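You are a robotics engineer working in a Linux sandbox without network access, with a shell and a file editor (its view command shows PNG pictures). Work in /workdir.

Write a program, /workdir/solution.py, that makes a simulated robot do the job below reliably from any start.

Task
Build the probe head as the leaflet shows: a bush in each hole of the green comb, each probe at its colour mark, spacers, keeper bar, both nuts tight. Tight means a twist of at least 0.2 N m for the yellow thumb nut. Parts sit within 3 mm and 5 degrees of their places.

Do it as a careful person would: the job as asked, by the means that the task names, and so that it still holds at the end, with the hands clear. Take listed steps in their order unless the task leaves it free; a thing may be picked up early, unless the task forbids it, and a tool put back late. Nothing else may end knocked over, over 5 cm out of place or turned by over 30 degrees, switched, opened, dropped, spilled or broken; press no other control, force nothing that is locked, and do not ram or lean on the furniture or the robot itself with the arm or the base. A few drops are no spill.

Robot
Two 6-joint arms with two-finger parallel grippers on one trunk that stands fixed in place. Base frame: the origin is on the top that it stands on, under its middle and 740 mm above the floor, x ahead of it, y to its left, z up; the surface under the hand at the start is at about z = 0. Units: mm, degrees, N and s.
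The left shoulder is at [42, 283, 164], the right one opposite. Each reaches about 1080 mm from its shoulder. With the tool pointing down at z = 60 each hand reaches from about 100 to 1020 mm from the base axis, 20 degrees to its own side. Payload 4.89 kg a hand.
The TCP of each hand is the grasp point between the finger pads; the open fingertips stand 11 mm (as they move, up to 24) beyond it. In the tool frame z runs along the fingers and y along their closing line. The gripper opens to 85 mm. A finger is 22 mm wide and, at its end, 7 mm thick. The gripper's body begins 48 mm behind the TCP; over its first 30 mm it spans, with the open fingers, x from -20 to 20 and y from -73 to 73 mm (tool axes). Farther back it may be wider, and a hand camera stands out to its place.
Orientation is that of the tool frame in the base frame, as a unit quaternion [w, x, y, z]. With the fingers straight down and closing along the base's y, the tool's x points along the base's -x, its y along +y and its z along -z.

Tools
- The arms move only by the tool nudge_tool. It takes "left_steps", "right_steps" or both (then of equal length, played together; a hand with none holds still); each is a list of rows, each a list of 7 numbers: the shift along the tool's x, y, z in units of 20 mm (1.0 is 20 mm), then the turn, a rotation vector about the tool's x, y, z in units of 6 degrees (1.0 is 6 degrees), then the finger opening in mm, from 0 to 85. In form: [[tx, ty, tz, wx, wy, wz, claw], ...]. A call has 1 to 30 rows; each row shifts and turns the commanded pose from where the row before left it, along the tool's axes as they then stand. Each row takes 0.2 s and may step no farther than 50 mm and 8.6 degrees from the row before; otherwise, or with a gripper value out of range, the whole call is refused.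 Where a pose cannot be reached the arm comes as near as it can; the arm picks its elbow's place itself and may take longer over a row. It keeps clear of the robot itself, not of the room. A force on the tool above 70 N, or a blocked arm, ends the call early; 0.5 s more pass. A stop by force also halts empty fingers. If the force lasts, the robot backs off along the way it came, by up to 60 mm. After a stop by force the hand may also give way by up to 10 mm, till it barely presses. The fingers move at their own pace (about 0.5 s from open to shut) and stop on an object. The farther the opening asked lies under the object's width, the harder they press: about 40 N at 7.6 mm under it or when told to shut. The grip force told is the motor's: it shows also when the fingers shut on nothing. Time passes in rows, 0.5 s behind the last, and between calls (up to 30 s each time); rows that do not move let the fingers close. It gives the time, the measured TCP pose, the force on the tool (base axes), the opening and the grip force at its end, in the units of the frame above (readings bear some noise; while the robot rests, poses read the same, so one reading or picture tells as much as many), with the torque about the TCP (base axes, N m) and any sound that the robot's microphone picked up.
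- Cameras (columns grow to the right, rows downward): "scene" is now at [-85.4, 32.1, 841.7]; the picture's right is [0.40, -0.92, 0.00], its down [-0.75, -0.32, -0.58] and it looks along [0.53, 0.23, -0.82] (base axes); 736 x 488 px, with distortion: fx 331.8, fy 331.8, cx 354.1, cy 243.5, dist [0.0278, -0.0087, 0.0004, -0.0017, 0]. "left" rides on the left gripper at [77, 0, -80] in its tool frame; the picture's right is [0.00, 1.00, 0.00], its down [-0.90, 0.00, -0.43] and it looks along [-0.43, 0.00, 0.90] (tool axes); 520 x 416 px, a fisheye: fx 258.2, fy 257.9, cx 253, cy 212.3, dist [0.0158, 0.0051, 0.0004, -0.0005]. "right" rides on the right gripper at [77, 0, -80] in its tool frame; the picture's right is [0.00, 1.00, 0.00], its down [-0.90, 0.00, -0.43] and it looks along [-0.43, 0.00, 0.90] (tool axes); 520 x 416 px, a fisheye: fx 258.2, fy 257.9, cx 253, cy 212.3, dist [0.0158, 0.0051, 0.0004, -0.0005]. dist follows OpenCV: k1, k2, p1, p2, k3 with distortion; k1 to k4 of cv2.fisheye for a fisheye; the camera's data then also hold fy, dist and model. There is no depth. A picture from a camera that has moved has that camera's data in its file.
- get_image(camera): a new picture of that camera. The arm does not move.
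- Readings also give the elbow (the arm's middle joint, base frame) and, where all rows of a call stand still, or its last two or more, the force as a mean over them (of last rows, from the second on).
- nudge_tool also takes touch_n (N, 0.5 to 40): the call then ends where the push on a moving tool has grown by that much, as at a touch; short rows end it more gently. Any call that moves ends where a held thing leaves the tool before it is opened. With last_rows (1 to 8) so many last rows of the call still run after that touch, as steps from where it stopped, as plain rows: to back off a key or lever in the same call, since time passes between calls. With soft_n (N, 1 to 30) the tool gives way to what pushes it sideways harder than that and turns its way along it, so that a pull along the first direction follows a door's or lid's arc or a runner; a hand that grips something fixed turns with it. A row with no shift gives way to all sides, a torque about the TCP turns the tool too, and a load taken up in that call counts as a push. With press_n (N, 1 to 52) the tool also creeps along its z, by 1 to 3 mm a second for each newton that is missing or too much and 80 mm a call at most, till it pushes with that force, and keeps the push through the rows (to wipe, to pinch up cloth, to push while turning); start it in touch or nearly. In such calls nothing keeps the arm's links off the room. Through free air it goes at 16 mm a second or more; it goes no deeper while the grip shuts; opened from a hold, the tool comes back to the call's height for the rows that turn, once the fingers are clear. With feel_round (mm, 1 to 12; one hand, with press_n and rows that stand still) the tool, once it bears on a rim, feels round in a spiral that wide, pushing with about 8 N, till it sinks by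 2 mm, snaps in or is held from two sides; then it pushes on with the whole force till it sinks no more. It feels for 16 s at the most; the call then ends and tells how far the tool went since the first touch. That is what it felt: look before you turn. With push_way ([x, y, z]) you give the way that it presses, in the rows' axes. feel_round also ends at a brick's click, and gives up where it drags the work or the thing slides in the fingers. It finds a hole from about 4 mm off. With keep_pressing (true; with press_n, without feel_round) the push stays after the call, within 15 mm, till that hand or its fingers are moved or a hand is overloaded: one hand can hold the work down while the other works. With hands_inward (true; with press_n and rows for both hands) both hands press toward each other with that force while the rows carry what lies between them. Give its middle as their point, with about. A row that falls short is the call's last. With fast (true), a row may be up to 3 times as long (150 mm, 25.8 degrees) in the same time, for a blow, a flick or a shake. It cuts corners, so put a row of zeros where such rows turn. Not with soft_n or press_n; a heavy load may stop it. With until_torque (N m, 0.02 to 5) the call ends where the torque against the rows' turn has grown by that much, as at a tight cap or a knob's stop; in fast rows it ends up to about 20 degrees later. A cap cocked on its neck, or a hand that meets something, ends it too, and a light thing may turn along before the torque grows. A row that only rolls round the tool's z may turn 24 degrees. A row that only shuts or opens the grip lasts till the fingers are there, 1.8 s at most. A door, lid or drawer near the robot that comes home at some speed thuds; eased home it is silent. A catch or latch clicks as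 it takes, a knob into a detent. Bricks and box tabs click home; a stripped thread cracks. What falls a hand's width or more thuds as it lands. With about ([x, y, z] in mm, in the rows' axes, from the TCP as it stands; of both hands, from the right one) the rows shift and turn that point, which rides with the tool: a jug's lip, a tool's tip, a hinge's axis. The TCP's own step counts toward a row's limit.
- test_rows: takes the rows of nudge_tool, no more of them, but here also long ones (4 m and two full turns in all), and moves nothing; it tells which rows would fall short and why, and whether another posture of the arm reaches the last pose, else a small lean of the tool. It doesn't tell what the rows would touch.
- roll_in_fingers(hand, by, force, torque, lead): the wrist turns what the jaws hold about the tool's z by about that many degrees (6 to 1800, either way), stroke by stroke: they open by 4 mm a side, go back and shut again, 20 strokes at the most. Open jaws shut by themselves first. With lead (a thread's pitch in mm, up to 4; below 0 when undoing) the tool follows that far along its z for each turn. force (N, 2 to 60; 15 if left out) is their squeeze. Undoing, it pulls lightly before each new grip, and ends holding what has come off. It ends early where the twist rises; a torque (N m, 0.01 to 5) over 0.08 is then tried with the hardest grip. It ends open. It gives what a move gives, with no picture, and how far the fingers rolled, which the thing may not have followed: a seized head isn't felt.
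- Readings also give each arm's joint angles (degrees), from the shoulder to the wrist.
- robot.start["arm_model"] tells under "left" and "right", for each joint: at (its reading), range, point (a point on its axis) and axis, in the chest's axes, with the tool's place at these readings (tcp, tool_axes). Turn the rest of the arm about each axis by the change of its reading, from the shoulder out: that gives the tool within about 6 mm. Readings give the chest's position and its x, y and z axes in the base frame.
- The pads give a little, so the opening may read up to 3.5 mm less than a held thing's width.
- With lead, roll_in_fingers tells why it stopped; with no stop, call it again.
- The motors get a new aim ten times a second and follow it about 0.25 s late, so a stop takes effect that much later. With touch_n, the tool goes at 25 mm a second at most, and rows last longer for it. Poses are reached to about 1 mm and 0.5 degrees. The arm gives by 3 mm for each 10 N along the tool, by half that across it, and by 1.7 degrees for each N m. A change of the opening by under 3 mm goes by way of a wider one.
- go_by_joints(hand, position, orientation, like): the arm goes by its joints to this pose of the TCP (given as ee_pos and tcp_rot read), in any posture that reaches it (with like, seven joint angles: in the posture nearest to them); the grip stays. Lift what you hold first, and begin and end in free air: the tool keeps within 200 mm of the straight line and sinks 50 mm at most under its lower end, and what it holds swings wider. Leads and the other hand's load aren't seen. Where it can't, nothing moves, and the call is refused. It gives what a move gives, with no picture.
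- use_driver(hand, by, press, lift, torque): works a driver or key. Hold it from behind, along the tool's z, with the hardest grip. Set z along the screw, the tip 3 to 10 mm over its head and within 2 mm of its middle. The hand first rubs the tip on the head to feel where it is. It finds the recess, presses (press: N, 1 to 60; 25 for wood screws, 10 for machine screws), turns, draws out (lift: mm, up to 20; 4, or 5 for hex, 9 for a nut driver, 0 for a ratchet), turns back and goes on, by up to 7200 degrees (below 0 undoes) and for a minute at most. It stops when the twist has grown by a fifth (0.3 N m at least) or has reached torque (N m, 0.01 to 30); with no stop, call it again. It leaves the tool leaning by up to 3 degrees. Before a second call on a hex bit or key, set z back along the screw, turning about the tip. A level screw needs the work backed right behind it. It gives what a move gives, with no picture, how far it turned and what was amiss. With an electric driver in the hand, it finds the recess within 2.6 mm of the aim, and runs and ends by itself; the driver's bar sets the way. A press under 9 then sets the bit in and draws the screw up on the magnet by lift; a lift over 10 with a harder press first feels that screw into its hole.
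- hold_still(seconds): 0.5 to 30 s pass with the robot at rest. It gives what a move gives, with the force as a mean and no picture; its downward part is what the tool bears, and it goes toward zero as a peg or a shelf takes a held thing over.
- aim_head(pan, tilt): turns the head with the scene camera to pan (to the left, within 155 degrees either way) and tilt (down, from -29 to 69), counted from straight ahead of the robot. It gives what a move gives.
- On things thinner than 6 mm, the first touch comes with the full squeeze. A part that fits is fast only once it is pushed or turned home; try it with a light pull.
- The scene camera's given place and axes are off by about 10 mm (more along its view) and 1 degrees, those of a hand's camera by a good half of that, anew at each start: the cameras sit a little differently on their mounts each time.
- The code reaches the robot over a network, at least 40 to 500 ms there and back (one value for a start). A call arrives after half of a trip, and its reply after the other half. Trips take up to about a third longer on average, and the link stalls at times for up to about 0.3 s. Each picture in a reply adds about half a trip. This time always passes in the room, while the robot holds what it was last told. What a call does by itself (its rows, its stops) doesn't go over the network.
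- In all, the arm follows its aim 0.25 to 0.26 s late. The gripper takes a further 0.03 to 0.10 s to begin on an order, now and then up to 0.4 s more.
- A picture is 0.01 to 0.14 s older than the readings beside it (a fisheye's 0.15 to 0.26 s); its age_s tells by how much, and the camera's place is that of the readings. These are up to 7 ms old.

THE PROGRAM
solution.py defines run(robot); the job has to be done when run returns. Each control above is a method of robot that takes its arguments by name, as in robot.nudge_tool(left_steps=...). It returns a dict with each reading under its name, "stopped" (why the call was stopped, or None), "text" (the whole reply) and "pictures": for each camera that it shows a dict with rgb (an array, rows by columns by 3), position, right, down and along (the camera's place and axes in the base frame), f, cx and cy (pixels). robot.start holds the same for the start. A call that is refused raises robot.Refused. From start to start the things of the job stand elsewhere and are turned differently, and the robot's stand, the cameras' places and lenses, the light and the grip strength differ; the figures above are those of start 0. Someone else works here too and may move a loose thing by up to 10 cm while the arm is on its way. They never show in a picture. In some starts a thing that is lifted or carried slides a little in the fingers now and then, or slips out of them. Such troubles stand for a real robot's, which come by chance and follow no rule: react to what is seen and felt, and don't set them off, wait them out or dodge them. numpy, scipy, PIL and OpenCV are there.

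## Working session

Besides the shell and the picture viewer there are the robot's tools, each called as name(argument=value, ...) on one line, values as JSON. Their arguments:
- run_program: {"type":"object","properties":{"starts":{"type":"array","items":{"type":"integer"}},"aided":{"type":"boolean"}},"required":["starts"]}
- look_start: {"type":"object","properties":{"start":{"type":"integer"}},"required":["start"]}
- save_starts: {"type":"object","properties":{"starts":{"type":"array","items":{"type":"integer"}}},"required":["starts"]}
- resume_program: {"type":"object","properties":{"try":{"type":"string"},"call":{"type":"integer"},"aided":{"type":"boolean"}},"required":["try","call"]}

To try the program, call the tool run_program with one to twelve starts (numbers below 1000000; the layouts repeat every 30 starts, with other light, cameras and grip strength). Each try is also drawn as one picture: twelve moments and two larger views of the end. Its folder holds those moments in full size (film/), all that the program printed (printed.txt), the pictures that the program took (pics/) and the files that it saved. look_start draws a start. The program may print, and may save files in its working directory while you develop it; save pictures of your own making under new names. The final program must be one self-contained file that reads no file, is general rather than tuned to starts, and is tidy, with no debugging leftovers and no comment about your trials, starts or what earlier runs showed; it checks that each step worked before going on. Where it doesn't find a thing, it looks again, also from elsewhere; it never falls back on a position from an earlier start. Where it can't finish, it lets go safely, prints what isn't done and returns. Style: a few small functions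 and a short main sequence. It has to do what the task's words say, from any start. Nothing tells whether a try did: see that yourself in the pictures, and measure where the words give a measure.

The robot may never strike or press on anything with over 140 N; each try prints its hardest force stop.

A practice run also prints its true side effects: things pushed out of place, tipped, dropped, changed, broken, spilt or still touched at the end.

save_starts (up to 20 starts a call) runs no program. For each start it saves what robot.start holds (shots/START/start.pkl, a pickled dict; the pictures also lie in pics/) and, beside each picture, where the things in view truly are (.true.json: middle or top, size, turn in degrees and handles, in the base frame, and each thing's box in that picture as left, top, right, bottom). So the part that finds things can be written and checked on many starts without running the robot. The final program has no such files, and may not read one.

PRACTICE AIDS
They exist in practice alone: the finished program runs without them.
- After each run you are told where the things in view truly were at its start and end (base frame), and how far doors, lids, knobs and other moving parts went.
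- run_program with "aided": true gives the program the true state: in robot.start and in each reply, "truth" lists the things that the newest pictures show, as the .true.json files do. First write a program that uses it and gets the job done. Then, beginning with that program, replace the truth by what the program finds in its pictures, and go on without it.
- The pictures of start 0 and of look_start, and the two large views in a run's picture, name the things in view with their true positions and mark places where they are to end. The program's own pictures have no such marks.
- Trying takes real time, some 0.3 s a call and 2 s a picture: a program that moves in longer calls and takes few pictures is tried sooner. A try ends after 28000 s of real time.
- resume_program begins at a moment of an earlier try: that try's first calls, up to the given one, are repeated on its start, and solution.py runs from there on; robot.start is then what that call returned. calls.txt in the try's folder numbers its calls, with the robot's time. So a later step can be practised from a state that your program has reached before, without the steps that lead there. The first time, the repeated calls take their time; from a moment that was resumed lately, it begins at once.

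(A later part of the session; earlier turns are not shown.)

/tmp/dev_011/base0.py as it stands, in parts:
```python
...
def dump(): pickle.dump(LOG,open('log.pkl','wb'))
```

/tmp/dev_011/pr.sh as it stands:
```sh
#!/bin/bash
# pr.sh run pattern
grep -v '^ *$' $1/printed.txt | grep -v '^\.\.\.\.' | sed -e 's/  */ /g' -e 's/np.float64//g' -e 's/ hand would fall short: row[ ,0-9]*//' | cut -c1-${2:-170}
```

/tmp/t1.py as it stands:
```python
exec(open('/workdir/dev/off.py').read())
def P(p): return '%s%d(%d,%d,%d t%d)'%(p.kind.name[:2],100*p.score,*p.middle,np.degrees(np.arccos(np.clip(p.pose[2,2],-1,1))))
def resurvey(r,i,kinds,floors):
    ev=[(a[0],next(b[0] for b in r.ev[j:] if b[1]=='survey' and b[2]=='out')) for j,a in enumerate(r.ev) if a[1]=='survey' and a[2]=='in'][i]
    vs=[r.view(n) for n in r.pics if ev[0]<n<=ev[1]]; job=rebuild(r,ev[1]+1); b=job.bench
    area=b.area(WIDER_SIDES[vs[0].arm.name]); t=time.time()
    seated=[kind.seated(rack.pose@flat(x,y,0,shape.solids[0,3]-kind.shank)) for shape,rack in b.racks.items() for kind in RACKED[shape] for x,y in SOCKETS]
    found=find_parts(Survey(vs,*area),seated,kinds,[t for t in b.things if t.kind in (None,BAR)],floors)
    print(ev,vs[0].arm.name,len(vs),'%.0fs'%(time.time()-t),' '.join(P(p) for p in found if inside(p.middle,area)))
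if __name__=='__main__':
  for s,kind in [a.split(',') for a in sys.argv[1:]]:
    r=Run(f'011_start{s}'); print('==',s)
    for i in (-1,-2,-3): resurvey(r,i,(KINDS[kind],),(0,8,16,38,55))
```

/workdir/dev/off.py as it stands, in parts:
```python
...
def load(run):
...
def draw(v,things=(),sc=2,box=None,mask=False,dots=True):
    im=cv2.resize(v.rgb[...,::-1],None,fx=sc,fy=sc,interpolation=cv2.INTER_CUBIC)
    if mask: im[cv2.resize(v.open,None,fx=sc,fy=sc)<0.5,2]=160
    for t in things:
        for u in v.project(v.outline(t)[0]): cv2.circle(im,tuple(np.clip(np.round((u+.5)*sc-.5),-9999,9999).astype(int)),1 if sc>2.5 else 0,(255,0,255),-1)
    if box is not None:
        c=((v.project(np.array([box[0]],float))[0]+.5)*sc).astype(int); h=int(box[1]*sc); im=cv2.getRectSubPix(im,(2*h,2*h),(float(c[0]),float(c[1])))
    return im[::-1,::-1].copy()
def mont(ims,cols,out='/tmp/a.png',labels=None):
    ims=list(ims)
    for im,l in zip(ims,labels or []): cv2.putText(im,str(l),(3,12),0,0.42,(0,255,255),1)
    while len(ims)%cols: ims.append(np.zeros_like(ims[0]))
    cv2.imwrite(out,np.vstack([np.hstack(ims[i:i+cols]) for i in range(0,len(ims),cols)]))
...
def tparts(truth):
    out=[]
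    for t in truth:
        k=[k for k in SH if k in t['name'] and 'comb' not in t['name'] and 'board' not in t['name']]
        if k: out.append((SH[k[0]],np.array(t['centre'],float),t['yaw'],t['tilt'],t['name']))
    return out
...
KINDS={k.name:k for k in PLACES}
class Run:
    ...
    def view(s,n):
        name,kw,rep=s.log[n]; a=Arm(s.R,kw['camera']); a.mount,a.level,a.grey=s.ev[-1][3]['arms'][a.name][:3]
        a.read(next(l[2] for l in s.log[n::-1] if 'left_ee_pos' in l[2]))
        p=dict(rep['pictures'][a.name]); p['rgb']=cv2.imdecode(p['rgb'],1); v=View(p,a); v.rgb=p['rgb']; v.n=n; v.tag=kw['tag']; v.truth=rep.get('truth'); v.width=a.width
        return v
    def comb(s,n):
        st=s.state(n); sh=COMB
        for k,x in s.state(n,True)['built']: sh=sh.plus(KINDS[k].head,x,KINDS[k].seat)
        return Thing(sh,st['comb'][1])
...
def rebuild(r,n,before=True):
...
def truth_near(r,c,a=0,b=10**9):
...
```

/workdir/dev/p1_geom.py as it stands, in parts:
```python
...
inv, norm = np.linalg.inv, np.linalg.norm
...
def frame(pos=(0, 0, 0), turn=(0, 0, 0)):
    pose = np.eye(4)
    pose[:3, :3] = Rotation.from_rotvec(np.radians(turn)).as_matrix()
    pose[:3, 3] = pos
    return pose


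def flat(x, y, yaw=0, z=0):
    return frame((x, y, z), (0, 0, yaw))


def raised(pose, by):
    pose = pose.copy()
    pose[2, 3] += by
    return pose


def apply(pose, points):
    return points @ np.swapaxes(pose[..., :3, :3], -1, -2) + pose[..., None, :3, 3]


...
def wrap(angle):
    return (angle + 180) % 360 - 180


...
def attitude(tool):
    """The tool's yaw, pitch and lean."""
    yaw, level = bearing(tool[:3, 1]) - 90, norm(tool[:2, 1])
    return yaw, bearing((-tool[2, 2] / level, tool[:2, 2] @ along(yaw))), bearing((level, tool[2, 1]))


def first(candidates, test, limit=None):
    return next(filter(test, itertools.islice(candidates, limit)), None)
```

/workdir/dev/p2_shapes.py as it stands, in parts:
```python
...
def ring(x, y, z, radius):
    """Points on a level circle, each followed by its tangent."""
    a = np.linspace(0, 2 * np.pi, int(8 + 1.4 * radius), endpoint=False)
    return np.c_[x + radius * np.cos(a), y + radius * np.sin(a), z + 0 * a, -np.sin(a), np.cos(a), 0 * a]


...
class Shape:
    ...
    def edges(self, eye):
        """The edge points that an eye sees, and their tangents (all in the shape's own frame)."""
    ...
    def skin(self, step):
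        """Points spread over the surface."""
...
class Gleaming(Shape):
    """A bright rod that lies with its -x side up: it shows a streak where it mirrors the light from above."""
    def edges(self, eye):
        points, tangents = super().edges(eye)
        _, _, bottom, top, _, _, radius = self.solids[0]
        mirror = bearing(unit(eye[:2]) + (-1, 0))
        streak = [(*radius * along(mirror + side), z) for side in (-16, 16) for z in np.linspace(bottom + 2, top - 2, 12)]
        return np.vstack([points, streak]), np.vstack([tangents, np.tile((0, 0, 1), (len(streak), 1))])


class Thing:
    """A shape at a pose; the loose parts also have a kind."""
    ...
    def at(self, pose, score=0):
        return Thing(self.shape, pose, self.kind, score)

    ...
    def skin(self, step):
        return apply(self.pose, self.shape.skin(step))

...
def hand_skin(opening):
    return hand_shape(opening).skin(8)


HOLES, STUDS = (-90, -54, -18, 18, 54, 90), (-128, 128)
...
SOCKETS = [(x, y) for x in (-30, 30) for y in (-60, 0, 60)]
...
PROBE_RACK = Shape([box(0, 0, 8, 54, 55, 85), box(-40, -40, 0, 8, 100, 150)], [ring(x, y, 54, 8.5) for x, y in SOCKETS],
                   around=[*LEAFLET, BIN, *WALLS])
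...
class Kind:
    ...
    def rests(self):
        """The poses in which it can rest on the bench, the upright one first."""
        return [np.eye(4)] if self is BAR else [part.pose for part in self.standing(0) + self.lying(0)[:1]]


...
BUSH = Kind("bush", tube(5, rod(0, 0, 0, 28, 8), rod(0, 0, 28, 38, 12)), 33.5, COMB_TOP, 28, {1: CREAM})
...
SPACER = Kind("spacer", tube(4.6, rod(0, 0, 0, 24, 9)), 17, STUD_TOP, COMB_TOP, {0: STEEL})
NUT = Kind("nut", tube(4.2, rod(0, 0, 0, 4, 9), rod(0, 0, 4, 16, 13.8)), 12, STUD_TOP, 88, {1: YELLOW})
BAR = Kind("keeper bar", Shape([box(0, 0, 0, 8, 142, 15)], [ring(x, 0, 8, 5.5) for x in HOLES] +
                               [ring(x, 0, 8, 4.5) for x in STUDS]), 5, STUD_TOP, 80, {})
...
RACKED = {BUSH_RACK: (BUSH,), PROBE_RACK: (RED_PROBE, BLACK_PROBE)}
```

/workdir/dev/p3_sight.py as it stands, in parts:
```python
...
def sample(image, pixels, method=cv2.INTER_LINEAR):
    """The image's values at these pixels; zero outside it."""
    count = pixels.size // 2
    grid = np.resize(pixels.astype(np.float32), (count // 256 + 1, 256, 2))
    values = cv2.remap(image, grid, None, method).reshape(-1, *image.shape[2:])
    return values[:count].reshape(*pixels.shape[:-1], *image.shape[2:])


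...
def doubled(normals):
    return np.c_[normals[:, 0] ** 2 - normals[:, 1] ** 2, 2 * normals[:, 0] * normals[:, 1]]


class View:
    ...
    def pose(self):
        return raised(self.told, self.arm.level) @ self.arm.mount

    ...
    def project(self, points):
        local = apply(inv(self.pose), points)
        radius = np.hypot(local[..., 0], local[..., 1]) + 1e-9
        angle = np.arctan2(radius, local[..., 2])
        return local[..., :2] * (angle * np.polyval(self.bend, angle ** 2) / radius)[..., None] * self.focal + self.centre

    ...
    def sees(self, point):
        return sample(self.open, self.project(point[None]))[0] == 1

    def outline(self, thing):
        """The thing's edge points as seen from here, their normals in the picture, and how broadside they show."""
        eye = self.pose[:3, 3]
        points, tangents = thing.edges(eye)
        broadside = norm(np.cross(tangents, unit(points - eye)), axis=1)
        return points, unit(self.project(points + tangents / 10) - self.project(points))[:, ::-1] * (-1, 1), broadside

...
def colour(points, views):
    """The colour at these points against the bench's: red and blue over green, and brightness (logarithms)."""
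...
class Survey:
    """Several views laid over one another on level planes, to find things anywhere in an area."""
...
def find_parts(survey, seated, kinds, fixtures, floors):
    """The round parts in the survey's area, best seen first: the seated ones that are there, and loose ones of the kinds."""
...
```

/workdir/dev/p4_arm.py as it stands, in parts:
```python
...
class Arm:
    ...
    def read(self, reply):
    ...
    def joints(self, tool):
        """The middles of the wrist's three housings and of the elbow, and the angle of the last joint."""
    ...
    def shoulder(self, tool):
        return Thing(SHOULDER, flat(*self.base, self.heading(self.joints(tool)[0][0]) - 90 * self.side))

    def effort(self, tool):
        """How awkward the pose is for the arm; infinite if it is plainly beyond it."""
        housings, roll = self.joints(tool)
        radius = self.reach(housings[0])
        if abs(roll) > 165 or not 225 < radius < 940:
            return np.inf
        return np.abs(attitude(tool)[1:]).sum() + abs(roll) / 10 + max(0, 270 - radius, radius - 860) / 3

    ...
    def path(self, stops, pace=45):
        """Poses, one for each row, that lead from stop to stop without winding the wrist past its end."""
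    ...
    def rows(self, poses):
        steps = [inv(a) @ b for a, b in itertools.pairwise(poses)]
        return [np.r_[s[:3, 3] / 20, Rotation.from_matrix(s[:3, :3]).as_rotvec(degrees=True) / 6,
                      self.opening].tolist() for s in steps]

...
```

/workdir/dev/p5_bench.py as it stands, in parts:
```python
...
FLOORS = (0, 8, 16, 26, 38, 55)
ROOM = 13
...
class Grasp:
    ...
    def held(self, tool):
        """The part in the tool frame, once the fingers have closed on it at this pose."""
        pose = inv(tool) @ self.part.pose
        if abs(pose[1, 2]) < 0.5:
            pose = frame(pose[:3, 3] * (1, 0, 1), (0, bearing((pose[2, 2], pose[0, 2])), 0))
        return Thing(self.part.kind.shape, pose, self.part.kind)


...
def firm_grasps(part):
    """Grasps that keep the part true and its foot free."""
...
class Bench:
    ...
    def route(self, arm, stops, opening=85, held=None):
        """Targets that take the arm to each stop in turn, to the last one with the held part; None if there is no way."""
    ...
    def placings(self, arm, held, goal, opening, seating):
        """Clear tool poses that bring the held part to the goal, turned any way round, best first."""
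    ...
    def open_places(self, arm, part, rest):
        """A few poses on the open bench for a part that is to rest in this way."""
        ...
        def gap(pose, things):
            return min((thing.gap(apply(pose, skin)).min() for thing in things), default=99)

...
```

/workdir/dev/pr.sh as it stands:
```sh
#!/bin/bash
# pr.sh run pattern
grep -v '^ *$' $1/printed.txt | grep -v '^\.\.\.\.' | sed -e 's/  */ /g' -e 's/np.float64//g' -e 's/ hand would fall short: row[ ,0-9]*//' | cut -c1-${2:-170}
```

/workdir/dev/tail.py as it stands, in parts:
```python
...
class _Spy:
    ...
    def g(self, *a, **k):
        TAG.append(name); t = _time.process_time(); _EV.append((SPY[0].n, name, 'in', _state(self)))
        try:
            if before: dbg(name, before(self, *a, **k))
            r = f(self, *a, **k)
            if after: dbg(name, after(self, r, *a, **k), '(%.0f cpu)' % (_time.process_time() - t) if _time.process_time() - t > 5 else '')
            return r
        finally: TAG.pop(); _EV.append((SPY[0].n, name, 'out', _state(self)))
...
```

```bash
cd /workdir; dev/pr.sh runs/012_start6 220 | grep -v "test \[" | awk '/keeper bar 0/{f=1} f' | head -70
```

```text
#455 668s add =========== keeper bar 0
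#485 674s pick ('left', 'keeper bar [197.3 453.9 18. ] t0 s0.86', '[197.1 567.6 44.8] yaw 90 p -30.0 l 0.0')
#489 690s look_closely d [0.6 0.1 0.9] s0.84 
#492 694s look_closely d [-0. -0.2 -0.1] s0.86 
#495 697s pick ('held [86.6 -0. 80.8] r [ 0. -30. 0.] s0.00', 29.9) 
#495 697s put_down (1, array([190., 700., 0.]), (1.0))
 #498 701s ['put_down'] nudge z 183.9 [-0.3 -0.4 0.9] the left upper arm leant on something, up to 20 N | stopped in row 13 (left hand): the held thing left the tool; the commanded pose is now the measured one
Trying again: the keeper bar slipped out of the fingers.
#506 714s inspect None 
#515 726s survey ke43(169,558) (6 cpu)
#520 726s pick ('left', 'keeper bar [169.8 559. 18. ] t0 s0.44', '[154.2 593.5 45.9] yaw 114 p -20.0 l 0.0')
#523 737s look_closely d [ 0.8 -0.4 -1.7] s0.53 
 #524 739s ['pick'] nudge z 71.5 [-0.3 -0.3 0.1] left hand out of reach, approached as far as the arm can: row 4 (row 4: the arm would meet the robot's body; short by 4.0 mm and 0.0 degrees)
Trying again: the fingers met something beside the keeper bar.
#532 752s inspect None 
#541 765s survey ke41(169,559) (6 cpu)
#546 765s pick ('left', 'keeper bar [169.7 559. 18. ] t0 s0.42', '[138.7 627. 45.1] yaw 115 p -10.0 l 0.0')
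#549 775s look_closely d [ 0.7 -0.2 -0.6] s0.60 
#552 779s look_closely d [ 0.2 -0.1 -1.1] s0.62 
Trying again: the fingers did not close on the keeper bar.
#563 796s inspect None 
#572 809s survey ke42(170,559) 
#605 845s survey ke38(169,558) (8 cpu)
#636 887s survey ke38(169,558) (6 cpu)
#672 934s survey ke33(170,558) (7 cpu)
#702 974s survey ke33(170,558) 
#738 1018s survey ke42(170,558) (9 cpu)
#768 1061s survey ke42(170,558) (5 cpu)
#781 1069s pick ('left', 'keeper bar [170. 558.6 18. ] t0 s0.42', '[153.2 595.3 45.9] yaw 115 p -30.0 l 0.0')
#784 1079s look_closely d [ 1. -0.3 -3.6] s0.67 
#787 1083s look_closely d [-0.1 -0.3 -0.2] s0.88 
#790 1087s pick ('held [22.3 0. 44.2] r [ 0. -29.7 0. ] s0.00', 30.2) 
 #794 1097s ['insert'] nudge z 200.6 [2.8 0.6 2.6] stopped in row 10 (left hand): the force on the tool passed its limit at 98 N (the readings are from after the stop); the commanded pose is now the measured one
Trying again: the left hand was stopped on its way.
 #797 1098s ['insert'] nudge z 200.3 [-0.5 0.7 0.2] stopped in row 4 (left hand): the held thing left the tool; the commanded pose is now the measured one
Trying again: the keeper bar slipped out of the fingers.
#806 1110s inspect None 
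#818 1121s survey 
Not done: no keeper bar is in sight.
#821 1133s cpu 146
```

```bash
cd /workdir; export OMP_NUM_THREADS=1; cat > /tmp/t5.py <<'E'
exec(open('/tmp/t1.py').read().split("if __name__")[0])
def T(t): return '%s yaw %.0f p %.0f l %.0f'%(t[:3,3].round(),wrap(attitude(t)[0]),*attitude(t)[1:])
def why(b,arm,tool,opening,held=None):
    hand,hs=apply(raised(tool,2),hand_skin(round(opening))),arm.joints(tool)[0]; out=[]
    nm=lambda t:t.kind.name if t.kind else 'comb' if t is b.comb else 'prack' if t.shape is PROBE_RACK else 'brack'
    if hand[:,2].min()<3.4: out.append('floor')
    for t in b.things:
        if t.gap(hand).min()<3.4: out.append(('hand',nm(t),hand[t.gap(hand).argmin()].round().tolist()))
        if t.gap(hs).min()<64: out.append(('housing',nm(t),int(t.gap(hs).argmin())))
        if held and t.gap(apply(tool,held.skin(20))).min()<5: out.append(('held',nm(t)))
    sh=arm.shoulder(tool); studs=apply(b.comb.pose,np.array([(x,0,160) for x in STUDS]))
    if sh.gap(studs).min()<10: out.append('shoulder-comb')
    if held and sh.gap(apply(tool,held.skin(20))).min()<10: out.append('shoulder-held')
    if arm.effort(tool)==np.inf: out.append('effort')
    return out
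if __name__=='__main__':
  r=Run('012_start5'); job=rebuild(r,386,False); b=job.bench; arm=job.right
  st=[e for e in r.ev if e[1]=='insert' and e[0]==386][0][3]; h=st['arms']['right'][3]; arm.held=Thing(SPACER.shape,h[1],SPACER); b.parts=[Thing(KINDS[k].shape,p,KINDS[k],sc) for k,p,sc in st['parts']]
  print(T(arm.pose),[P(p) for p in b.parts],arm.width)
  ways=list(b.placings(arm,arm.held,b.comb.pose@flat(128,0,0,56),arm.width+ROOM,True)); print([T(w) for w in ways])
  for w in ways[:1]:
    leg=arm.leg(arm.pose,w,(0,999))
    for t in arm.path(leg[:-1]): print(T(t),why(b,arm,t,arm.width,arm.held))
E
python /tmp/t5.py
```

```text
[251. -71.  39.] yaw 178 p 20 l 0 ['ke83(298,554,22 t0)', 'bu31(293,296,20 t91)', 'nu77(297,-111,18 t0)'] 16.5
[]
```

```bash
cd /workdir; export OMP_NUM_THREADS=1; cat >> /tmp/t5.py <<'E'
  print(arm.held.pose.round(2))
  goal=b.comb.pose@flat(128,0,0,56); 
  for turn in range(0,360,45):
    tool=frame(goal[:3,3])@flat(0,0,turn)@frame(-goal[:3,3])@goal@inv(arm.held.pose); print(T(tool),attitude(tool)[1],arm.effort(tool),why(b,arm,tool,29,arm.held))
  goal=flat(170,-80); ways=list(b.placings(arm,arm.held,goal,arm.width+8,False)); print([T(w) for w in ways])
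  part=arm.held.at(arm.pose@arm.held.pose)
  places=[pose for rest in part.kind.rests for pose in b.open_places(arm,part,rest)]
  tools=(tool for goal in places for tool in itertools.islice(b.placings(arm,arm.held,goal,arm.width+8,False),4))
  tool=first(tools,lambda tool:b.route(arm,[tool],arm.width,arm.held),20); print(T(tool))
  for rad in ((0,999),(0,480),(440,999)):
    print(rad)
    for t in arm.path(arm.leg(arm.pose,raised(tool,15),rad)[:-1]): print(T(t),why(b,arm,t,arm.width,arm.held))
E
python /tmp/t5.py
```

```text
[251. -71.  39.] yaw 178 p 20 l 0 ['ke83(298,554,22 t0)', 'bu31(293,296,20 t91)', 'nu77(297,-111,18 t0)'] 16.5
[]
[[ -0.34   0.     0.94 -13.63]
 [  0.     1.     0.     0.  ]
 [ -0.94   0.    -0.34  26.57]
 [  0.     0.     0.     1.  ]]
[298.  73.  78.] yaw -102 p -70 l 0 -70.01001685894143 85.9924442098595 [('held', 'comb')]
[314.  76.  78.] yaw -57 p -70 l 0 -70.01001685894143 76.26673276240486 [('held', 'comb'), ('hand', 'prack', [354.0, -23.0, 56.0])]
[322.  89.  78.] yaw -12 p -70 l 0 -70.01001685894143 71.83932150359686 [('held', 'comb'), ('housing', 'prack', 0)]
[320. 104.  78.] yaw 33 p -70 l 0 -70.01001685894143 70.44077249233163 [('hand', 'comb', [309.0, 131.0, 70.0]), ('held', 'comb'), ('housing', 'prack', 2)]
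[307. 113.  78.] yaw 78 p -70 l 0 -70.01001685894143 70.67319761919816 [('hand', 'comb', [331.0, 227.0, 61.0]), ('housing', 'comb', 0), ('held', 'comb')]
[292. 110.  78.] yaw 123 p -70 l 0 -70.01001685894143 72.37948923065805 [('hand', 'comb', [312.0, 130.0, 70.0]), ('held', 'comb')]
[283.  97.  78.] yaw 168 p -70 l 0 -70.01001685894143 79.52000666219209 [('held', 'comb')]
[286.  82.  78.] yaw -147 p -70 l 0 -70.01001685894143 inf [('held', 'comb'), 'effort']
[]
[139. -91.  29.] yaw 30 p 20 l 0
(0, 999)
[251. -71.  99.] yaw 178 p 20 l 0 []
[251. -71. 142.] yaw 178 p 20 l 0 []
[251. -71. 185.] yaw 178 p 20 l 0 []
[245. -72. 185.] yaw 171 p 20 l 0 []
[239. -72. 185.] yaw 163 p 20 l 0 []
[233. -72. 185.] yaw 156 p 20 l 0 []
[227. -72. 185.] yaw 148 p 20 l 0 []
[221. -73. 185.] yaw 141 p 20 l 0 []
[215. -74. 185.] yaw 134 p 20 l 0 []
[209. -74. 185.] yaw 126 p 20 l 0 []
[204. -75. 185.] yaw 119 p 20 l 0 []
[198. -76. 185.] yaw 111 p 20 l 0 []
[192. -77. 185.] yaw 104 p 20 l 0 []
[187. -78. 185.] yaw 97 p 20 l 0 [('housing', 'prack', 3)]
[181. -79. 185.] yaw 89 p 20 l 0 [('housing', 'prack', 3)]
[176. -80. 185.] yaw 82 p 20 l 0 [('housing', 'prack', 3)]
[170. -81. 185.] yaw 74 p 20 l 0 [('housing', 'prack', 3)]
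[165. -83. 185.] yaw 67 p 20 l 0 [('housing', 'prack', 3)]
[160. -84. 185.] yaw 60 p 20 l 0 [('housing', 'prack', 3)]
[154. -86. 185.] yaw 52 p 20 l 0 [('housing', 'prack', 3)]
[149. -87. 185.] yaw 45 p 20 l 0 [('housing', 'prack', 3)]
[144. -89. 185.] yaw 37 p 20 l 0 [('housing', 'prack', 3)]
[139. -91. 185.] yaw 30 p 20 l 0 [('housing', 'prack', 3)]
[139. -91. 145.] yaw 30 p 20 l 0 [('housing', 'prack', 3)]
[139. -91. 104.] yaw 30 p 20 l 0 [('housing', 'prack', 3)]
(0, 480)
[251. -71.  99.] yaw 178 p 20 l 0 []
[251. -71. 142.] yaw 178 p 20 l 0 []
[251. -71. 185.] yaw 178 p 20 l 0 []
[245. -72. 185.] yaw 171 p 20 l 0 []
[239. -72. 185.] yaw 163 p 20 l 0 []
[233. -72. 185.] yaw 156 p 20 l 0 []
[227. -72. 185.] yaw 148 p 20 l 0 []
[221. -73. 185.] yaw 141 p 20 l 0 []
[215. -74. 185.] yaw 134 p 20 l 0 []
[209. -74. 185.] yaw 126 p 20 l 0 []
[204. -75. 185.] yaw 119 p 20 l 0 []
[198. -76. 185.] yaw 111 p 20 l 0 []
[192. -77. 185.] yaw 104 p 20 l 0 []
[187. -78. 185.] yaw 97 p 20 l 0 [('housing', 'prack', 3)]
[181. -79. 185.] yaw 89 p 20 l 0 [('housing', 'prack', 3)]
[176. -80. 185.] yaw 82 p 20 l 0 [('housing', 'prack', 3)]
[170. -81. 185.] yaw 74 p 20 l 0 [('housing', 'prack', 3)]
[165. -83. 185.] yaw 67 p 20 l 0 [('housing', 'prack', 3)]
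[160. -84. 185.] yaw 60 p 20 l 0 [('housing', 'prack', 3)]
[154. -86. 185.] yaw 52 p 20 l 0 [('housing', 'prack', 3)]
[149. -87. 185.] yaw 45 p 20 l 0 [('housing', 'prack', 3)]
[144. -89. 185.] yaw 37 p 20 l 0 [('housing', 'prack', 3)]
[139. -91. 185.] yaw 30 p 20 l 0 [('housing', 'prack', 3)]
[139. -91. 145.] yaw 30 p 20 l 0 [('housing', 'prack', 3)]
[139. -91. 104.] yaw 30 p 20 l 0 [('housing', 'prack', 3)]
(440, 999)
[251. -71.  99.] yaw 178 p 20 l 0 []
[271. -34.  99.] yaw 178 p 20 l 0 []
[271. -34. 142.] yaw 178 p 20 l 0 []
[271. -34. 185.] yaw 178 p 20 l 0 []
[266. -31. 185.] yaw 171 p 20 l 0 []
[261. -28. 185.] yaw 163 p 20 l 0 []
[256. -26. 185.] yaw 156 p 20 l 0 []
[250. -23. 185.] yaw 148 p 20 l 0 []
[245. -21. 185.] yaw 141 p 20 l 0 []
[240. -18. 185.] yaw 134 p 20 l 0 []
[234. -16. 185.] yaw 126 p 20 l 0 []
[229. -14. 185.] yaw 119 p 20 l 0 []
[224. -12. 185.] yaw 111 p 20 l 0 []
[218.  -9. 185.] yaw 104 p 20 l 0 []
[213.  -7. 185.] yaw 97 p 20 l 0 []
[207.  -5. 185.] yaw 89 p 20 l 0 []
[202.  -4. 185.] yaw 82 p 20 l 0 []
[196.  -2. 185.] yaw 74 p 20 l 0 []
[191.   0. 185.] yaw 67 p 20 l 0 []
[185.   2. 185.] yaw 60 p 20 l 0 []
[180.   3. 185.] yaw 52 p 20 l 0 []
[174.   5. 185.] yaw 45 p 20 l 0 []
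[168.   6. 185.] yaw 37 p 20 l 0 []
[163.   8. 185.] yaw 30 p 20 l 0 []
[163.   8. 145.] yaw 30 p 20 l 0 []
[163.   8. 104.] yaw 30 p 20 l 0 []
[155. -25. 104.] yaw 30 p 20 l 0 []
[147. -58. 104.] yaw 30 p 20 l 0 []
[139. -91. 104.] yaw 30 p 20 l 0 [('housing', 'prack', 3)]
```

```bash
cd /workdir; export OMP_NUM_THREADS=1; cat > /tmp/t6.py <<'E'
exec(open('/tmp/t5.py').read().split("if __name__")[0])
r=Run('012_start10'); c=np.array((384,257,10.)); print(truth_near(r,c,170))
ims=[]
for n in (183,260,310):
    st=[e for e in r.ev if e[1]=='fetch' and e[2]=='out' and e[0]>=n][0][3]
    job=rebuild(r,n,False); b=job.bench; arm=job.left; b.parts=[Thing(KINDS[k].shape,p,KINDS[k],sc) for k,p,sc in st['parts']]
    p=b.parts.pop(); print(n,P(p),p.pose[:3,3],[P(q) for q in b.parts])
    v=r.view([k for k in r.pics if k<=n][-1]); ims.append(draw(v,[p],5,(c,40)))
    gs=firm_grasps(p); print([(T(g.tool),why(b,arm,g.tool,g.opening)) for g in gs[4:9:2]+gs[15:20:2]])
    print([q[:3,3].round() for q in b.open_places(arm,p,BUSH.rests[0])])
mont(ims,3)
E
python /tmp/t6.py
```

```text
Traceback (most recent call last):
  File "/tmp/t6.py", line 1, in <module>
    exec(open('/tmp/t5.py').read().split("if __name__")[0])
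    ~~~~^^^^^^^^^^^^^^^^^^^^^^^^^^^^^^^^^^^^^^^^^^^^^^^^^^^
  File "<string>", line 1
    exec(open('/tmp/t1.py').read().split("
                                         ^
SyntaxError: unterminated string literal (detected at line 1)
```

View /tmp/a.png

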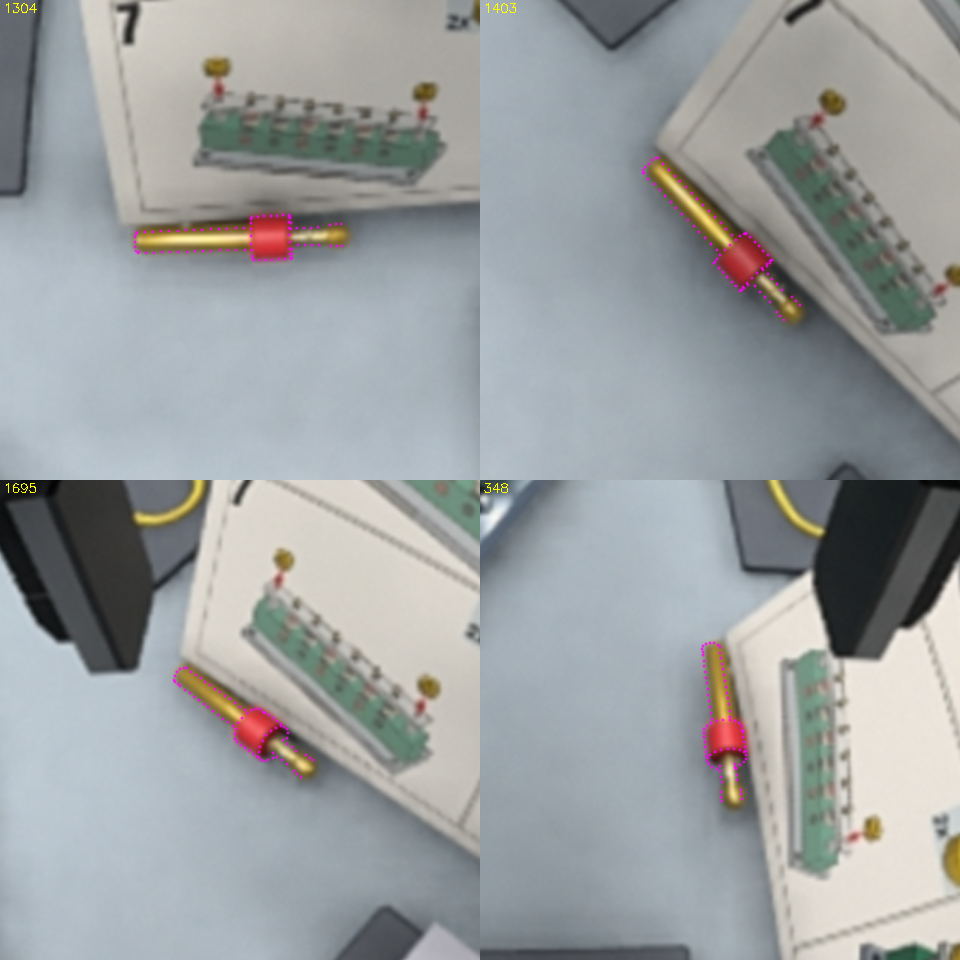

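```bash
cd /workdir; export OMP_NUM_THREADS=1; cat >> dev/off.py <<'E'
def P(p): return '%s%d(%d,%d,%d t%d)'%(p.kind.name[:2],100*p.score,*p.middle,np.degrees(np.arccos(np.clip(p.pose[2,2],-1,1))))
def T(t): return '%s yaw %.0f p %.0f l %.0f'%(t[:3,3].round(),wrap(attitude(t)[0]),*attitude(t)[1:])
def why(b,arm,tool,opening,held=None):
    hand,hs=apply(raised(tool,2),hand_skin(round(opening))),arm.joints(tool)[0]; out=[]
    nm=lambda t:t.kind.name if t.kind else 'comb' if t is b.comb else 'prack' if t.shape is PROBE_RACK else 'brack'
    if hand[:,2].min()<3.4: out.append('floor')
    for t in b.things:
        if t.gap(hand).min()<3.4: out.append(('hand',nm(t),hand[t.gap(hand).argmin()].round().tolist()))
        if t.gap(hs).min()<64: out.append(('housing',nm(t),int(t.gap(hs).argmin())))
        if held and t.gap(apply(tool,held.skin(20))).min()<5: out.append(('held',nm(t)))
    sh=arm.shoulder(tool); studs=apply(b.comb.pose,np.array([(x,0,160) for x in STUDS]))
    if sh.gap(studs).min()<10: out.append('shoulder-comb')
    if held and sh.gap(apply(tool,held.skin(20))).min()<10: out.append('shoulder-held')
    if arm.effort(tool)==np.inf: out.append('effort')
    return out
E
sed -i "1s|.*|exec(open('/workdir/dev/off.py').read())|" /tmp/t6.py /tmp/t5.py; rm /tmp/a.png; python /tmp/t6.py
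```

```text
[(178, ('insulating bush', (384.0, 257.0, 10.0), 122.0, 82))]
183 bu42(361,253,12 t92) [394.18 260.1   14.16] ['ke84(297,454,22 t0)', 'bu36(317,330,20 t91)']
[('[355. 252.  32.] yaw -168 p -20 l 0', [('hand', 'comb', [349.0, 217.0, 38.0])]), ('[361. 253.  30.] yaw -168 p 0 l 0', [('hand', 'comb', [357.0, 219.0, 34.0])]), ('[368. 255.  32.] yaw -168 p 20 l 0', [('hand', 'comb', [361.0, 220.0, 29.0]), 'effort']), ('[368. 255.  32.] yaw 12 p -20 l 0', [('hand', 'comb', [361.0, 220.0, 29.0])]), ('[361. 253.  30.] yaw 12 p 0 l 0', [('hand', 'comb', [357.0, 219.0, 34.0])]), ('[355. 252.  32.] yaw 12 p 20 l 0', [('hand', 'comb', [349.0, 217.0, 38.0])])]
[array([430., 240.,   0.]), array([370.,  60.,   0.]), array([410., 240.,   0.]), array([430., 220.,   0.]), array([350.,  40.,   0.]), array([350.,  60.,   0.])]
260 bu64(371,254,12 t88) [403.51 261.28  11.38] ['ke84(297,454,22 t0)', 'bu33(304,364,38 t72)', 'bu32(251,378,12 t94)', 'bu31(250,398,20 t85)', 'bu30(251,337,20 t93)']
[('[365. 253.  32.] yaw -168 p -20 l 0', [('hand', 'comb', [359.0, 218.0, 38.0])]), ('[371. 254.  29.] yaw -168 p 0 l 0', [('hand', 'comb', [364.0, 214.0, 46.0])]), ('[377. 255.  32.] yaw -168 p 20 l 0', [('hand', 'comb', [367.0, 226.0, 22.0]), 'effort']), ('[377. 255.  32.] yaw 12 p -20 l 0', [('hand', 'comb', [367.0, 226.0, 22.0])]), ('[371. 254.  29.] yaw 12 p 0 l 0', [('hand', 'comb', [364.0, 214.0, 46.0])]), ('[365. 253.  32.] yaw 12 p 20 l 0', [('hand', 'comb', [359.0, 218.0, 38.0])])]
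[array([430., 240.,   0.]), array([390., 260.,   0.]), array([410., 240.,   0.]), array([430., 220.,   0.]), array([370.,  40.,   0.]), array([450., 260.,   0.])]
310 bu60(370,253,12 t82) [401.99 261.04   8.23] ['ke84(297,454,22 t0)']
[('[364. 252.  32.] yaw -167 p -20 l 0', [('hand', 'comb', [358.0, 217.0, 38.0])]), ('[370. 254.  29.] yaw -167 p 0 l 0', [('hand', 'comb', [364.0, 213.0, 46.0])]), ('[376. 255.  32.] yaw -167 p 20 l 0', [('hand', 'comb', [366.0, 225.0, 22.0]), 'effort']), ('[376. 255.  32.] yaw 13 p -20 l 0', [('hand', 'comb', [366.0, 225.0, 22.0])]), ('[370. 254.  29.] yaw 13 p 0 l 0', [('hand', 'comb', [364.0, 213.0, 46.0])]), ('[364. 252.  32.] yaw 13 p 20 l 0', [('hand', 'comb', [358.0, 217.0, 38.0])])]
[array([430., 240.,   0.]), array([370.,  60.,   0.]), array([410., 240.,   0.]), array([430., 220.,   0.]), array([450., 200.,   0.]), array([370.,  80.,   0.])]
```

View /tmp/a.png

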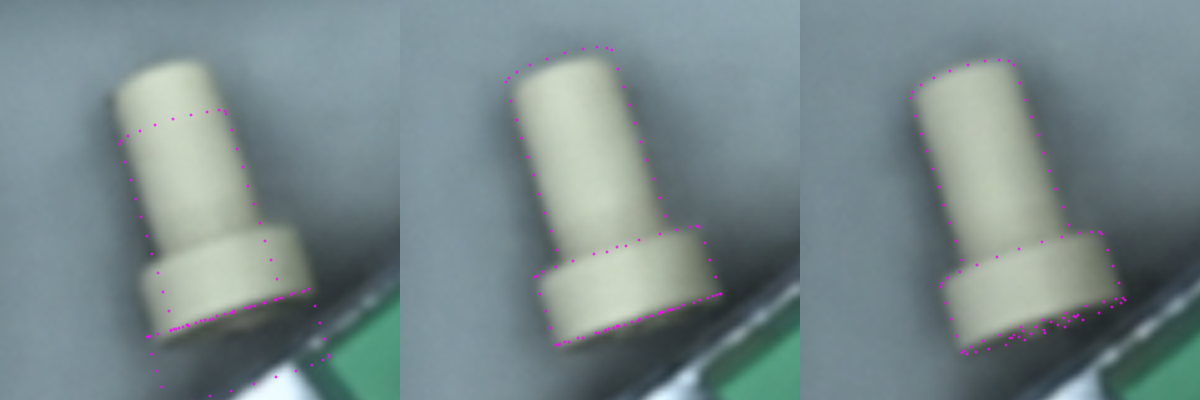

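```bash
cd /workdir; export OMP_NUM_THREADS=1; cat > /tmp/ds.py <<'E'
exec(open('/workdir/dev/off.py').read())
import os
def surveys(r): return [(a[0],next(b[0] for b in r.ev[j:] if b[1]=='survey' and b[2]=='out'),j) for j,a in enumerate(r.ev) if a[1]=='survey' and a[2]=='in']
def truths(r,a,b):
    out={}
    for l in r.log[a+1:b+1]:
        for t in l[2].get('truth') or []: out[t['name'],tuple(t['centre'])]=t
    return tparts(list(out.values()))
if __name__=='__main__':
  for name in sys.argv[1:]:
    r=Run(name); rows=[]
    sv=surveys(r); sv=sv[:3]+sv[3::3]
    for a,b_,j in sv[:9]:
        ns=[n for n in r.pics if a<n<=b_]
        if not ns: continue
        vs=[r.view(n) for n in ns]; st=next(e for e in r.ev[j:] if e[1]=='survey' and e[2]=='out')[3]
        job=rebuild(r,b_,False); b=job.bench
        if any(v.arm.grey is None for v in vs): continue
        eyes=np.array([v.pose[:2,3] for v in vs]); area=np.array([eyes.min(0)-90,eyes.max(0)+90]); tr=truths(r,a,b_)
        kinds=(BUSH,) if vs[0].arm.name=='left' else (SPACER,NUT)
        seated=[kind.seated(rack.pose@flat(x,y,0,shape.solids[0,3]-kind.shank)) for shape,rack in b.racks.items() for kind in RACKED[shape] for x,y in SOCKETS]
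        for p in find_parts(Survey(vs,*area),seated,kinds,[t for t in b.things if t.kind in (None,BAR)],FLOORS):
            c=apply(p.pose,np.array([[0,0,p.kind.length/2]]))[0]
            d=min([norm(c-t[1]) for t in tr if t[0] is p.kind],default=99)
            rows.append((ns,p.kind.name,p.pose,p.shape is p.kind.head and p.kind is not SPACER,p.score,d))
    pickle.dump(rows,open(f'/tmp/ds_{name}.pkl','wb')); print(name,len(rows),sum(x[-1]<4 for x in rows),flush=True)
E
(python /tmp/ds.py 012_start1 012_start5 012_start12 012_start2 012_start9 012_start15 011_start16 > /tmp/ds1.log 2>&1 &) ; timeout 570 python /tmp/ds.py 012_start10 012_start6 012_start19 012_start11 011_start5 011_start19 011_start7; cat /tmp/ds1.log
```

```text
012_start10 62 14
012_start6 41 15
012_start19 30 15
012_start11 48 26
012_start1 79 14
012_start5 18 14
012_start12 35 19
012_start2 41 23
012_start9 43 20
012_start15 25 16
```

```bash
cd /workdir; cat /tmp/ds1.log; ls /tmp/ds_*; ps aux | grep ds.py | head -3; export OMP_NUM_THREADS=1; cat > /tmp/ft.py <<'E'
exec(open('/workdir/dev/off.py').read())
def features(p,vs):
    sup=[];w=[];loc=[];tan=[]
    for v in vs:
        pts,nrm,br=v.outline(p); px=v.project(pts); ww=sample(v.open,px)*br**2
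        sup.append((sample(v.field,px)*doubled(nrm)).sum(-1)*ww); w.append(ww); loc.append(apply(inv(p.pose),pts)); tan.append(p.edges(v.pose[:3,3])[1]@p.pose[:3,2])
    sup,w,loc,tan=map(np.concatenate,(sup,w,loc,tan)); fl=np.abs(tan)>0.7; L=p.kind.length
    g=lambda m: sup[m].sum()/(w[m].sum()+2)
    groups=[g(fl&(loc[:,1]>0)),g(fl&(loc[:,1]<0)),g(~fl&(loc[:,2]<L/2)),g(~fl&(loc[:,2]>=L/2))]
    cols=[]
    for s in p.kind.shape.solids:
        _,_,b,t,_,_,rad=s; cols.append(colour(apply(p.pose,ring(0,0,(b+t)/2,0.7*rad)[:,:3]),vs))
    return groups,cols
out=[]
for f in sorted(glob.glob('/tmp/ds_*.pkl')):
    name=f[8:-4]; r=Run(name); cache={}
    for ns,k,pose,seated,sc,d in pickle.load(open(f,'rb')):
        kind=KINDS[k]; p=Thing(kind.head if seated else kind.shape,pose,kind,sc)
        if kind is SPACER and abs(pose[2,2])<0.5: p.shape=Gleaming(p.shape.solids,p.shape.drawn)
        if tuple(ns) not in cache: cache={tuple(ns):[r.view(n) for n in ns]}
        vs=[v for v in cache[tuple(ns)] if v.sees(p.middle)]
        if vs: out.append((name,ns,k,pose,seated,sc,d,*features(p,vs),p.middle))
pickle.dump(out,open('/tmp/feat.pkl','wb'))
E
timeout 500 python /tmp/ft.py; cat > /tmp/fs.py <<'E'
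import pickle,numpy as np
np.set_printoptions(precision=2,suppress=True,linewidth=200)
out=pickle.load(open('/tmp/feat.pkl','rb'))
for k in ('bush','spacer','nut'):
  for way in ('up','lying','down'):
    for true in (1,0):
        rows=[o for o in out if o[2]==k and (o[6]<5)==true and ('up' if o[3][2,2]>0.9 else 'down' if o[3][2,2]<-0.9 else 'lying')==way]
        if not rows: continue
        q=lambda a:np.percentile(a,(0,10,50,90,100))
        print(k,way,'TRUE' if true else 'false',len(rows),'score',q([o[5] for o in rows]),'ming',q([min(o[7]) for o in rows]),'geo',q([np.prod(np.clip(o[7],0.02,None))**.25 for o in rows]))
        print('       rg',q([o[8][-1][0] for o in rows]),'bg',q([o[8][-1][1] for o in rows]),'br',q([o[8][-1][2] for o in rows]), '| foot bg',q([o[8][0][1] for o in rows]),'br',q([o[8][0][2] for o in rows]))
E
python /tmp/fs.py
```

```text
012_start1 79 14
012_start5 18 14
012_start12 35 19
012_start2 41 23
012_start9 43 20
012_start15 25 16
011_start16 33 24
/tmp/ds_011_start16.pkl
/tmp/ds_012_start1.pkl
/tmp/ds_012_start10.pkl
/tmp/ds_012_start11.pkl
/tmp/ds_012_start12.pkl
/tmp/ds_012_start15.pkl
/tmp/ds_012_start19.pkl
/tmp/ds_012_start2.pkl
/tmp/ds_012_start5.pkl
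/tmp/ds_012_start6.pkl
/tmp/ds_012_start9.pkl
agent     6205  0.0  0.0   4320  2616 ?        S    23:21   0:00 grep ds.py
bush up TRUE 71 score [0.58 0.6  0.69 0.78 0.8 ] ming [-0.04  0.    0.    0.29  0.49] geo [0.08 0.19 0.23 0.47 0.56]
       rg [0.09 0.1  0.11 0.15 0.17] bg [-0.12 -0.11 -0.09 -0.05 -0.05] br [0.23 0.26 0.38 0.43 0.48] | foot bg [-0.12 -0.1   0.    0.12  0.51] br [-0.45 -0.4  -0.32  0.    0.2 ]
bush up false 11 score [0.3  0.31 0.34 0.36 0.38] ming [-0.12 -0.1  -0.03  0.11  0.13] geo [0.04 0.04 0.07 0.17 0.25]
       rg [0.1  0.1  0.11 0.13 0.15] bg [-0.12 -0.11 -0.1  -0.02 -0.01] br [0.08 0.09 0.36 0.45 0.48] | foot bg [-0.15 -0.13 -0.11  0.45  0.49] br [-0.47 -0.28 -0.05  0.31  0.36]
bush lying TRUE 18 score [0.34 0.41 0.5  0.53 0.58] ming [0.23 0.25 0.39 0.46 0.48] geo [0.38 0.41 0.52 0.55 0.62]
       rg [0.05 0.1  0.11 0.12 0.13] bg [-0.14 -0.12 -0.11 -0.1  -0.09] br [0.08 0.13 0.27 0.32 0.37] | foot bg [-0.13 -0.12 -0.11 -0.07 -0.07] br [0.12 0.21 0.36 0.41 0.41]
bush lying false 218 score [0.3  0.31 0.34 0.44 0.54] ming [-0.26 -0.15 -0.09 -0.03  0.38] geo [0.05 0.05 0.11 0.23 0.52]
       rg [-0.02  0.02  0.06  0.11  0.29] bg [-0.13 -0.04  0.02  0.05  0.07] br [-0.91 -0.53 -0.21  0.41  0.51] | foot bg [-0.22 -0.06 -0.    0.06  0.48] br [-0.99 -0.4   0.11  0.45  0.52]
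bush down TRUE 1 score [0.44 0.44 0.44 0.44 0.44] ming [0.24 0.24 0.24 0.24 0.24] geo [0.34 0.34 0.34 0.34 0.34]
       rg [0.11 0.11 0.11 0.11 0.11] bg [-0.12 -0.12 -0.12 -0.12 -0.12] br [0.1 0.1 0.1 0.1 0.1] | foot bg [-0.11 -0.11 -0.11 -0.11 -0.11] br [-0.08 -0.08 -0.08 -0.08 -0.08]
spacer up TRUE 18 score [0.52 0.56 0.62 0.67 0.68] ming [0.09 0.15 0.22 0.3  0.49] geo [0.29 0.3  0.38 0.46 0.54]
       rg [-0.02 -0.    0.02  0.03  0.04] bg [0.01 0.01 0.04 0.05 0.05] br [-0.58 -0.54 -0.39 -0.11  0.  ] | foot bg [0.01 0.01 0.04 0.05 0.05] br [-0.58 -0.54 -0.39 -0.11  0.  ]
spacer lying TRUE 3 score [0.42 0.42 0.46 0.47 0.47] ming [0.15 0.19 0.34 0.4  0.42] geo [0.35 0.37 0.45 0.45 0.45]
       rg [0.01 0.01 0.02 0.03 0.03] bg [0.01 0.01 0.01 0.02 0.02] br [-0.13 -0.12 -0.06 -0.04 -0.04] | foot bg [0.01 0.01 0.01 0.02 0.02] br [-0.13 -0.12 -0.06 -0.04 -0.04]
spacer lying false 5 score [0.3  0.3  0.31 0.34 0.35] ming [-0.24 -0.23 -0.12 -0.11 -0.11] geo [0.1  0.1  0.17 0.18 0.19]
       rg [0.02 0.02 0.03 0.06 0.06] bg [-0.03 -0.02  0.01  0.02  0.02] br [-0.41 -0.37 -0.3   0.13  0.22] | foot bg [-0.03 -0.02  0.01  0.02  0.02] br [-0.41 -0.37 -0.3   0.13  0.22]
nut up TRUE 10 score [0.54 0.55 0.75 0.79 0.79] ming [0.19 0.2  0.29 0.44 0.46] geo [0.39 0.4  0.44 0.57 0.59]
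       rg [0.11 0.14 0.16 0.21 0.21] bg [-1.29 -1.29 -0.89 -0.71 -0.65] br [0.   0.   0.27 0.35 0.36] | foot bg [-1.35 -1.32 -0.98 -0.83 -0.79] br [-0.02 -0.    0.2   0.32  0.33]
nut up false 18 score [0.48 0.68 0.78 0.81 0.82] ming [0.15 0.33 0.39 0.51 0.59] geo [0.41 0.46 0.57 0.63 0.7 ]
       rg [0.11 0.16 0.19 0.2  0.23] bg [-1.32 -1.29 -1.08 -0.93 -0.87] br [0.04 0.14 0.26 0.34 0.35] | foot bg [-1.35 -1.27 -1.12 -0.97 -0.89] br [-0.01  0.    0.15  0.22  0.31]
nut lying false 2 score [0.24 0.25 0.27 0.3  0.31] ming [-0.42 -0.4  -0.36 -0.31 -0.3 ] geo [0.08 0.08 0.1  0.13 0.13]
       rg [0.12 0.13 0.15 0.18 0.19] bg [-0.87 -0.82 -0.6  -0.39 -0.34] br [-0.38 -0.31 -0.04  0.23  0.3 ] | foot bg [-0.78 -0.71 -0.45 -0.2  -0.13] br [-0.53 -0.48 -0.27 -0.06 -0.01]
```

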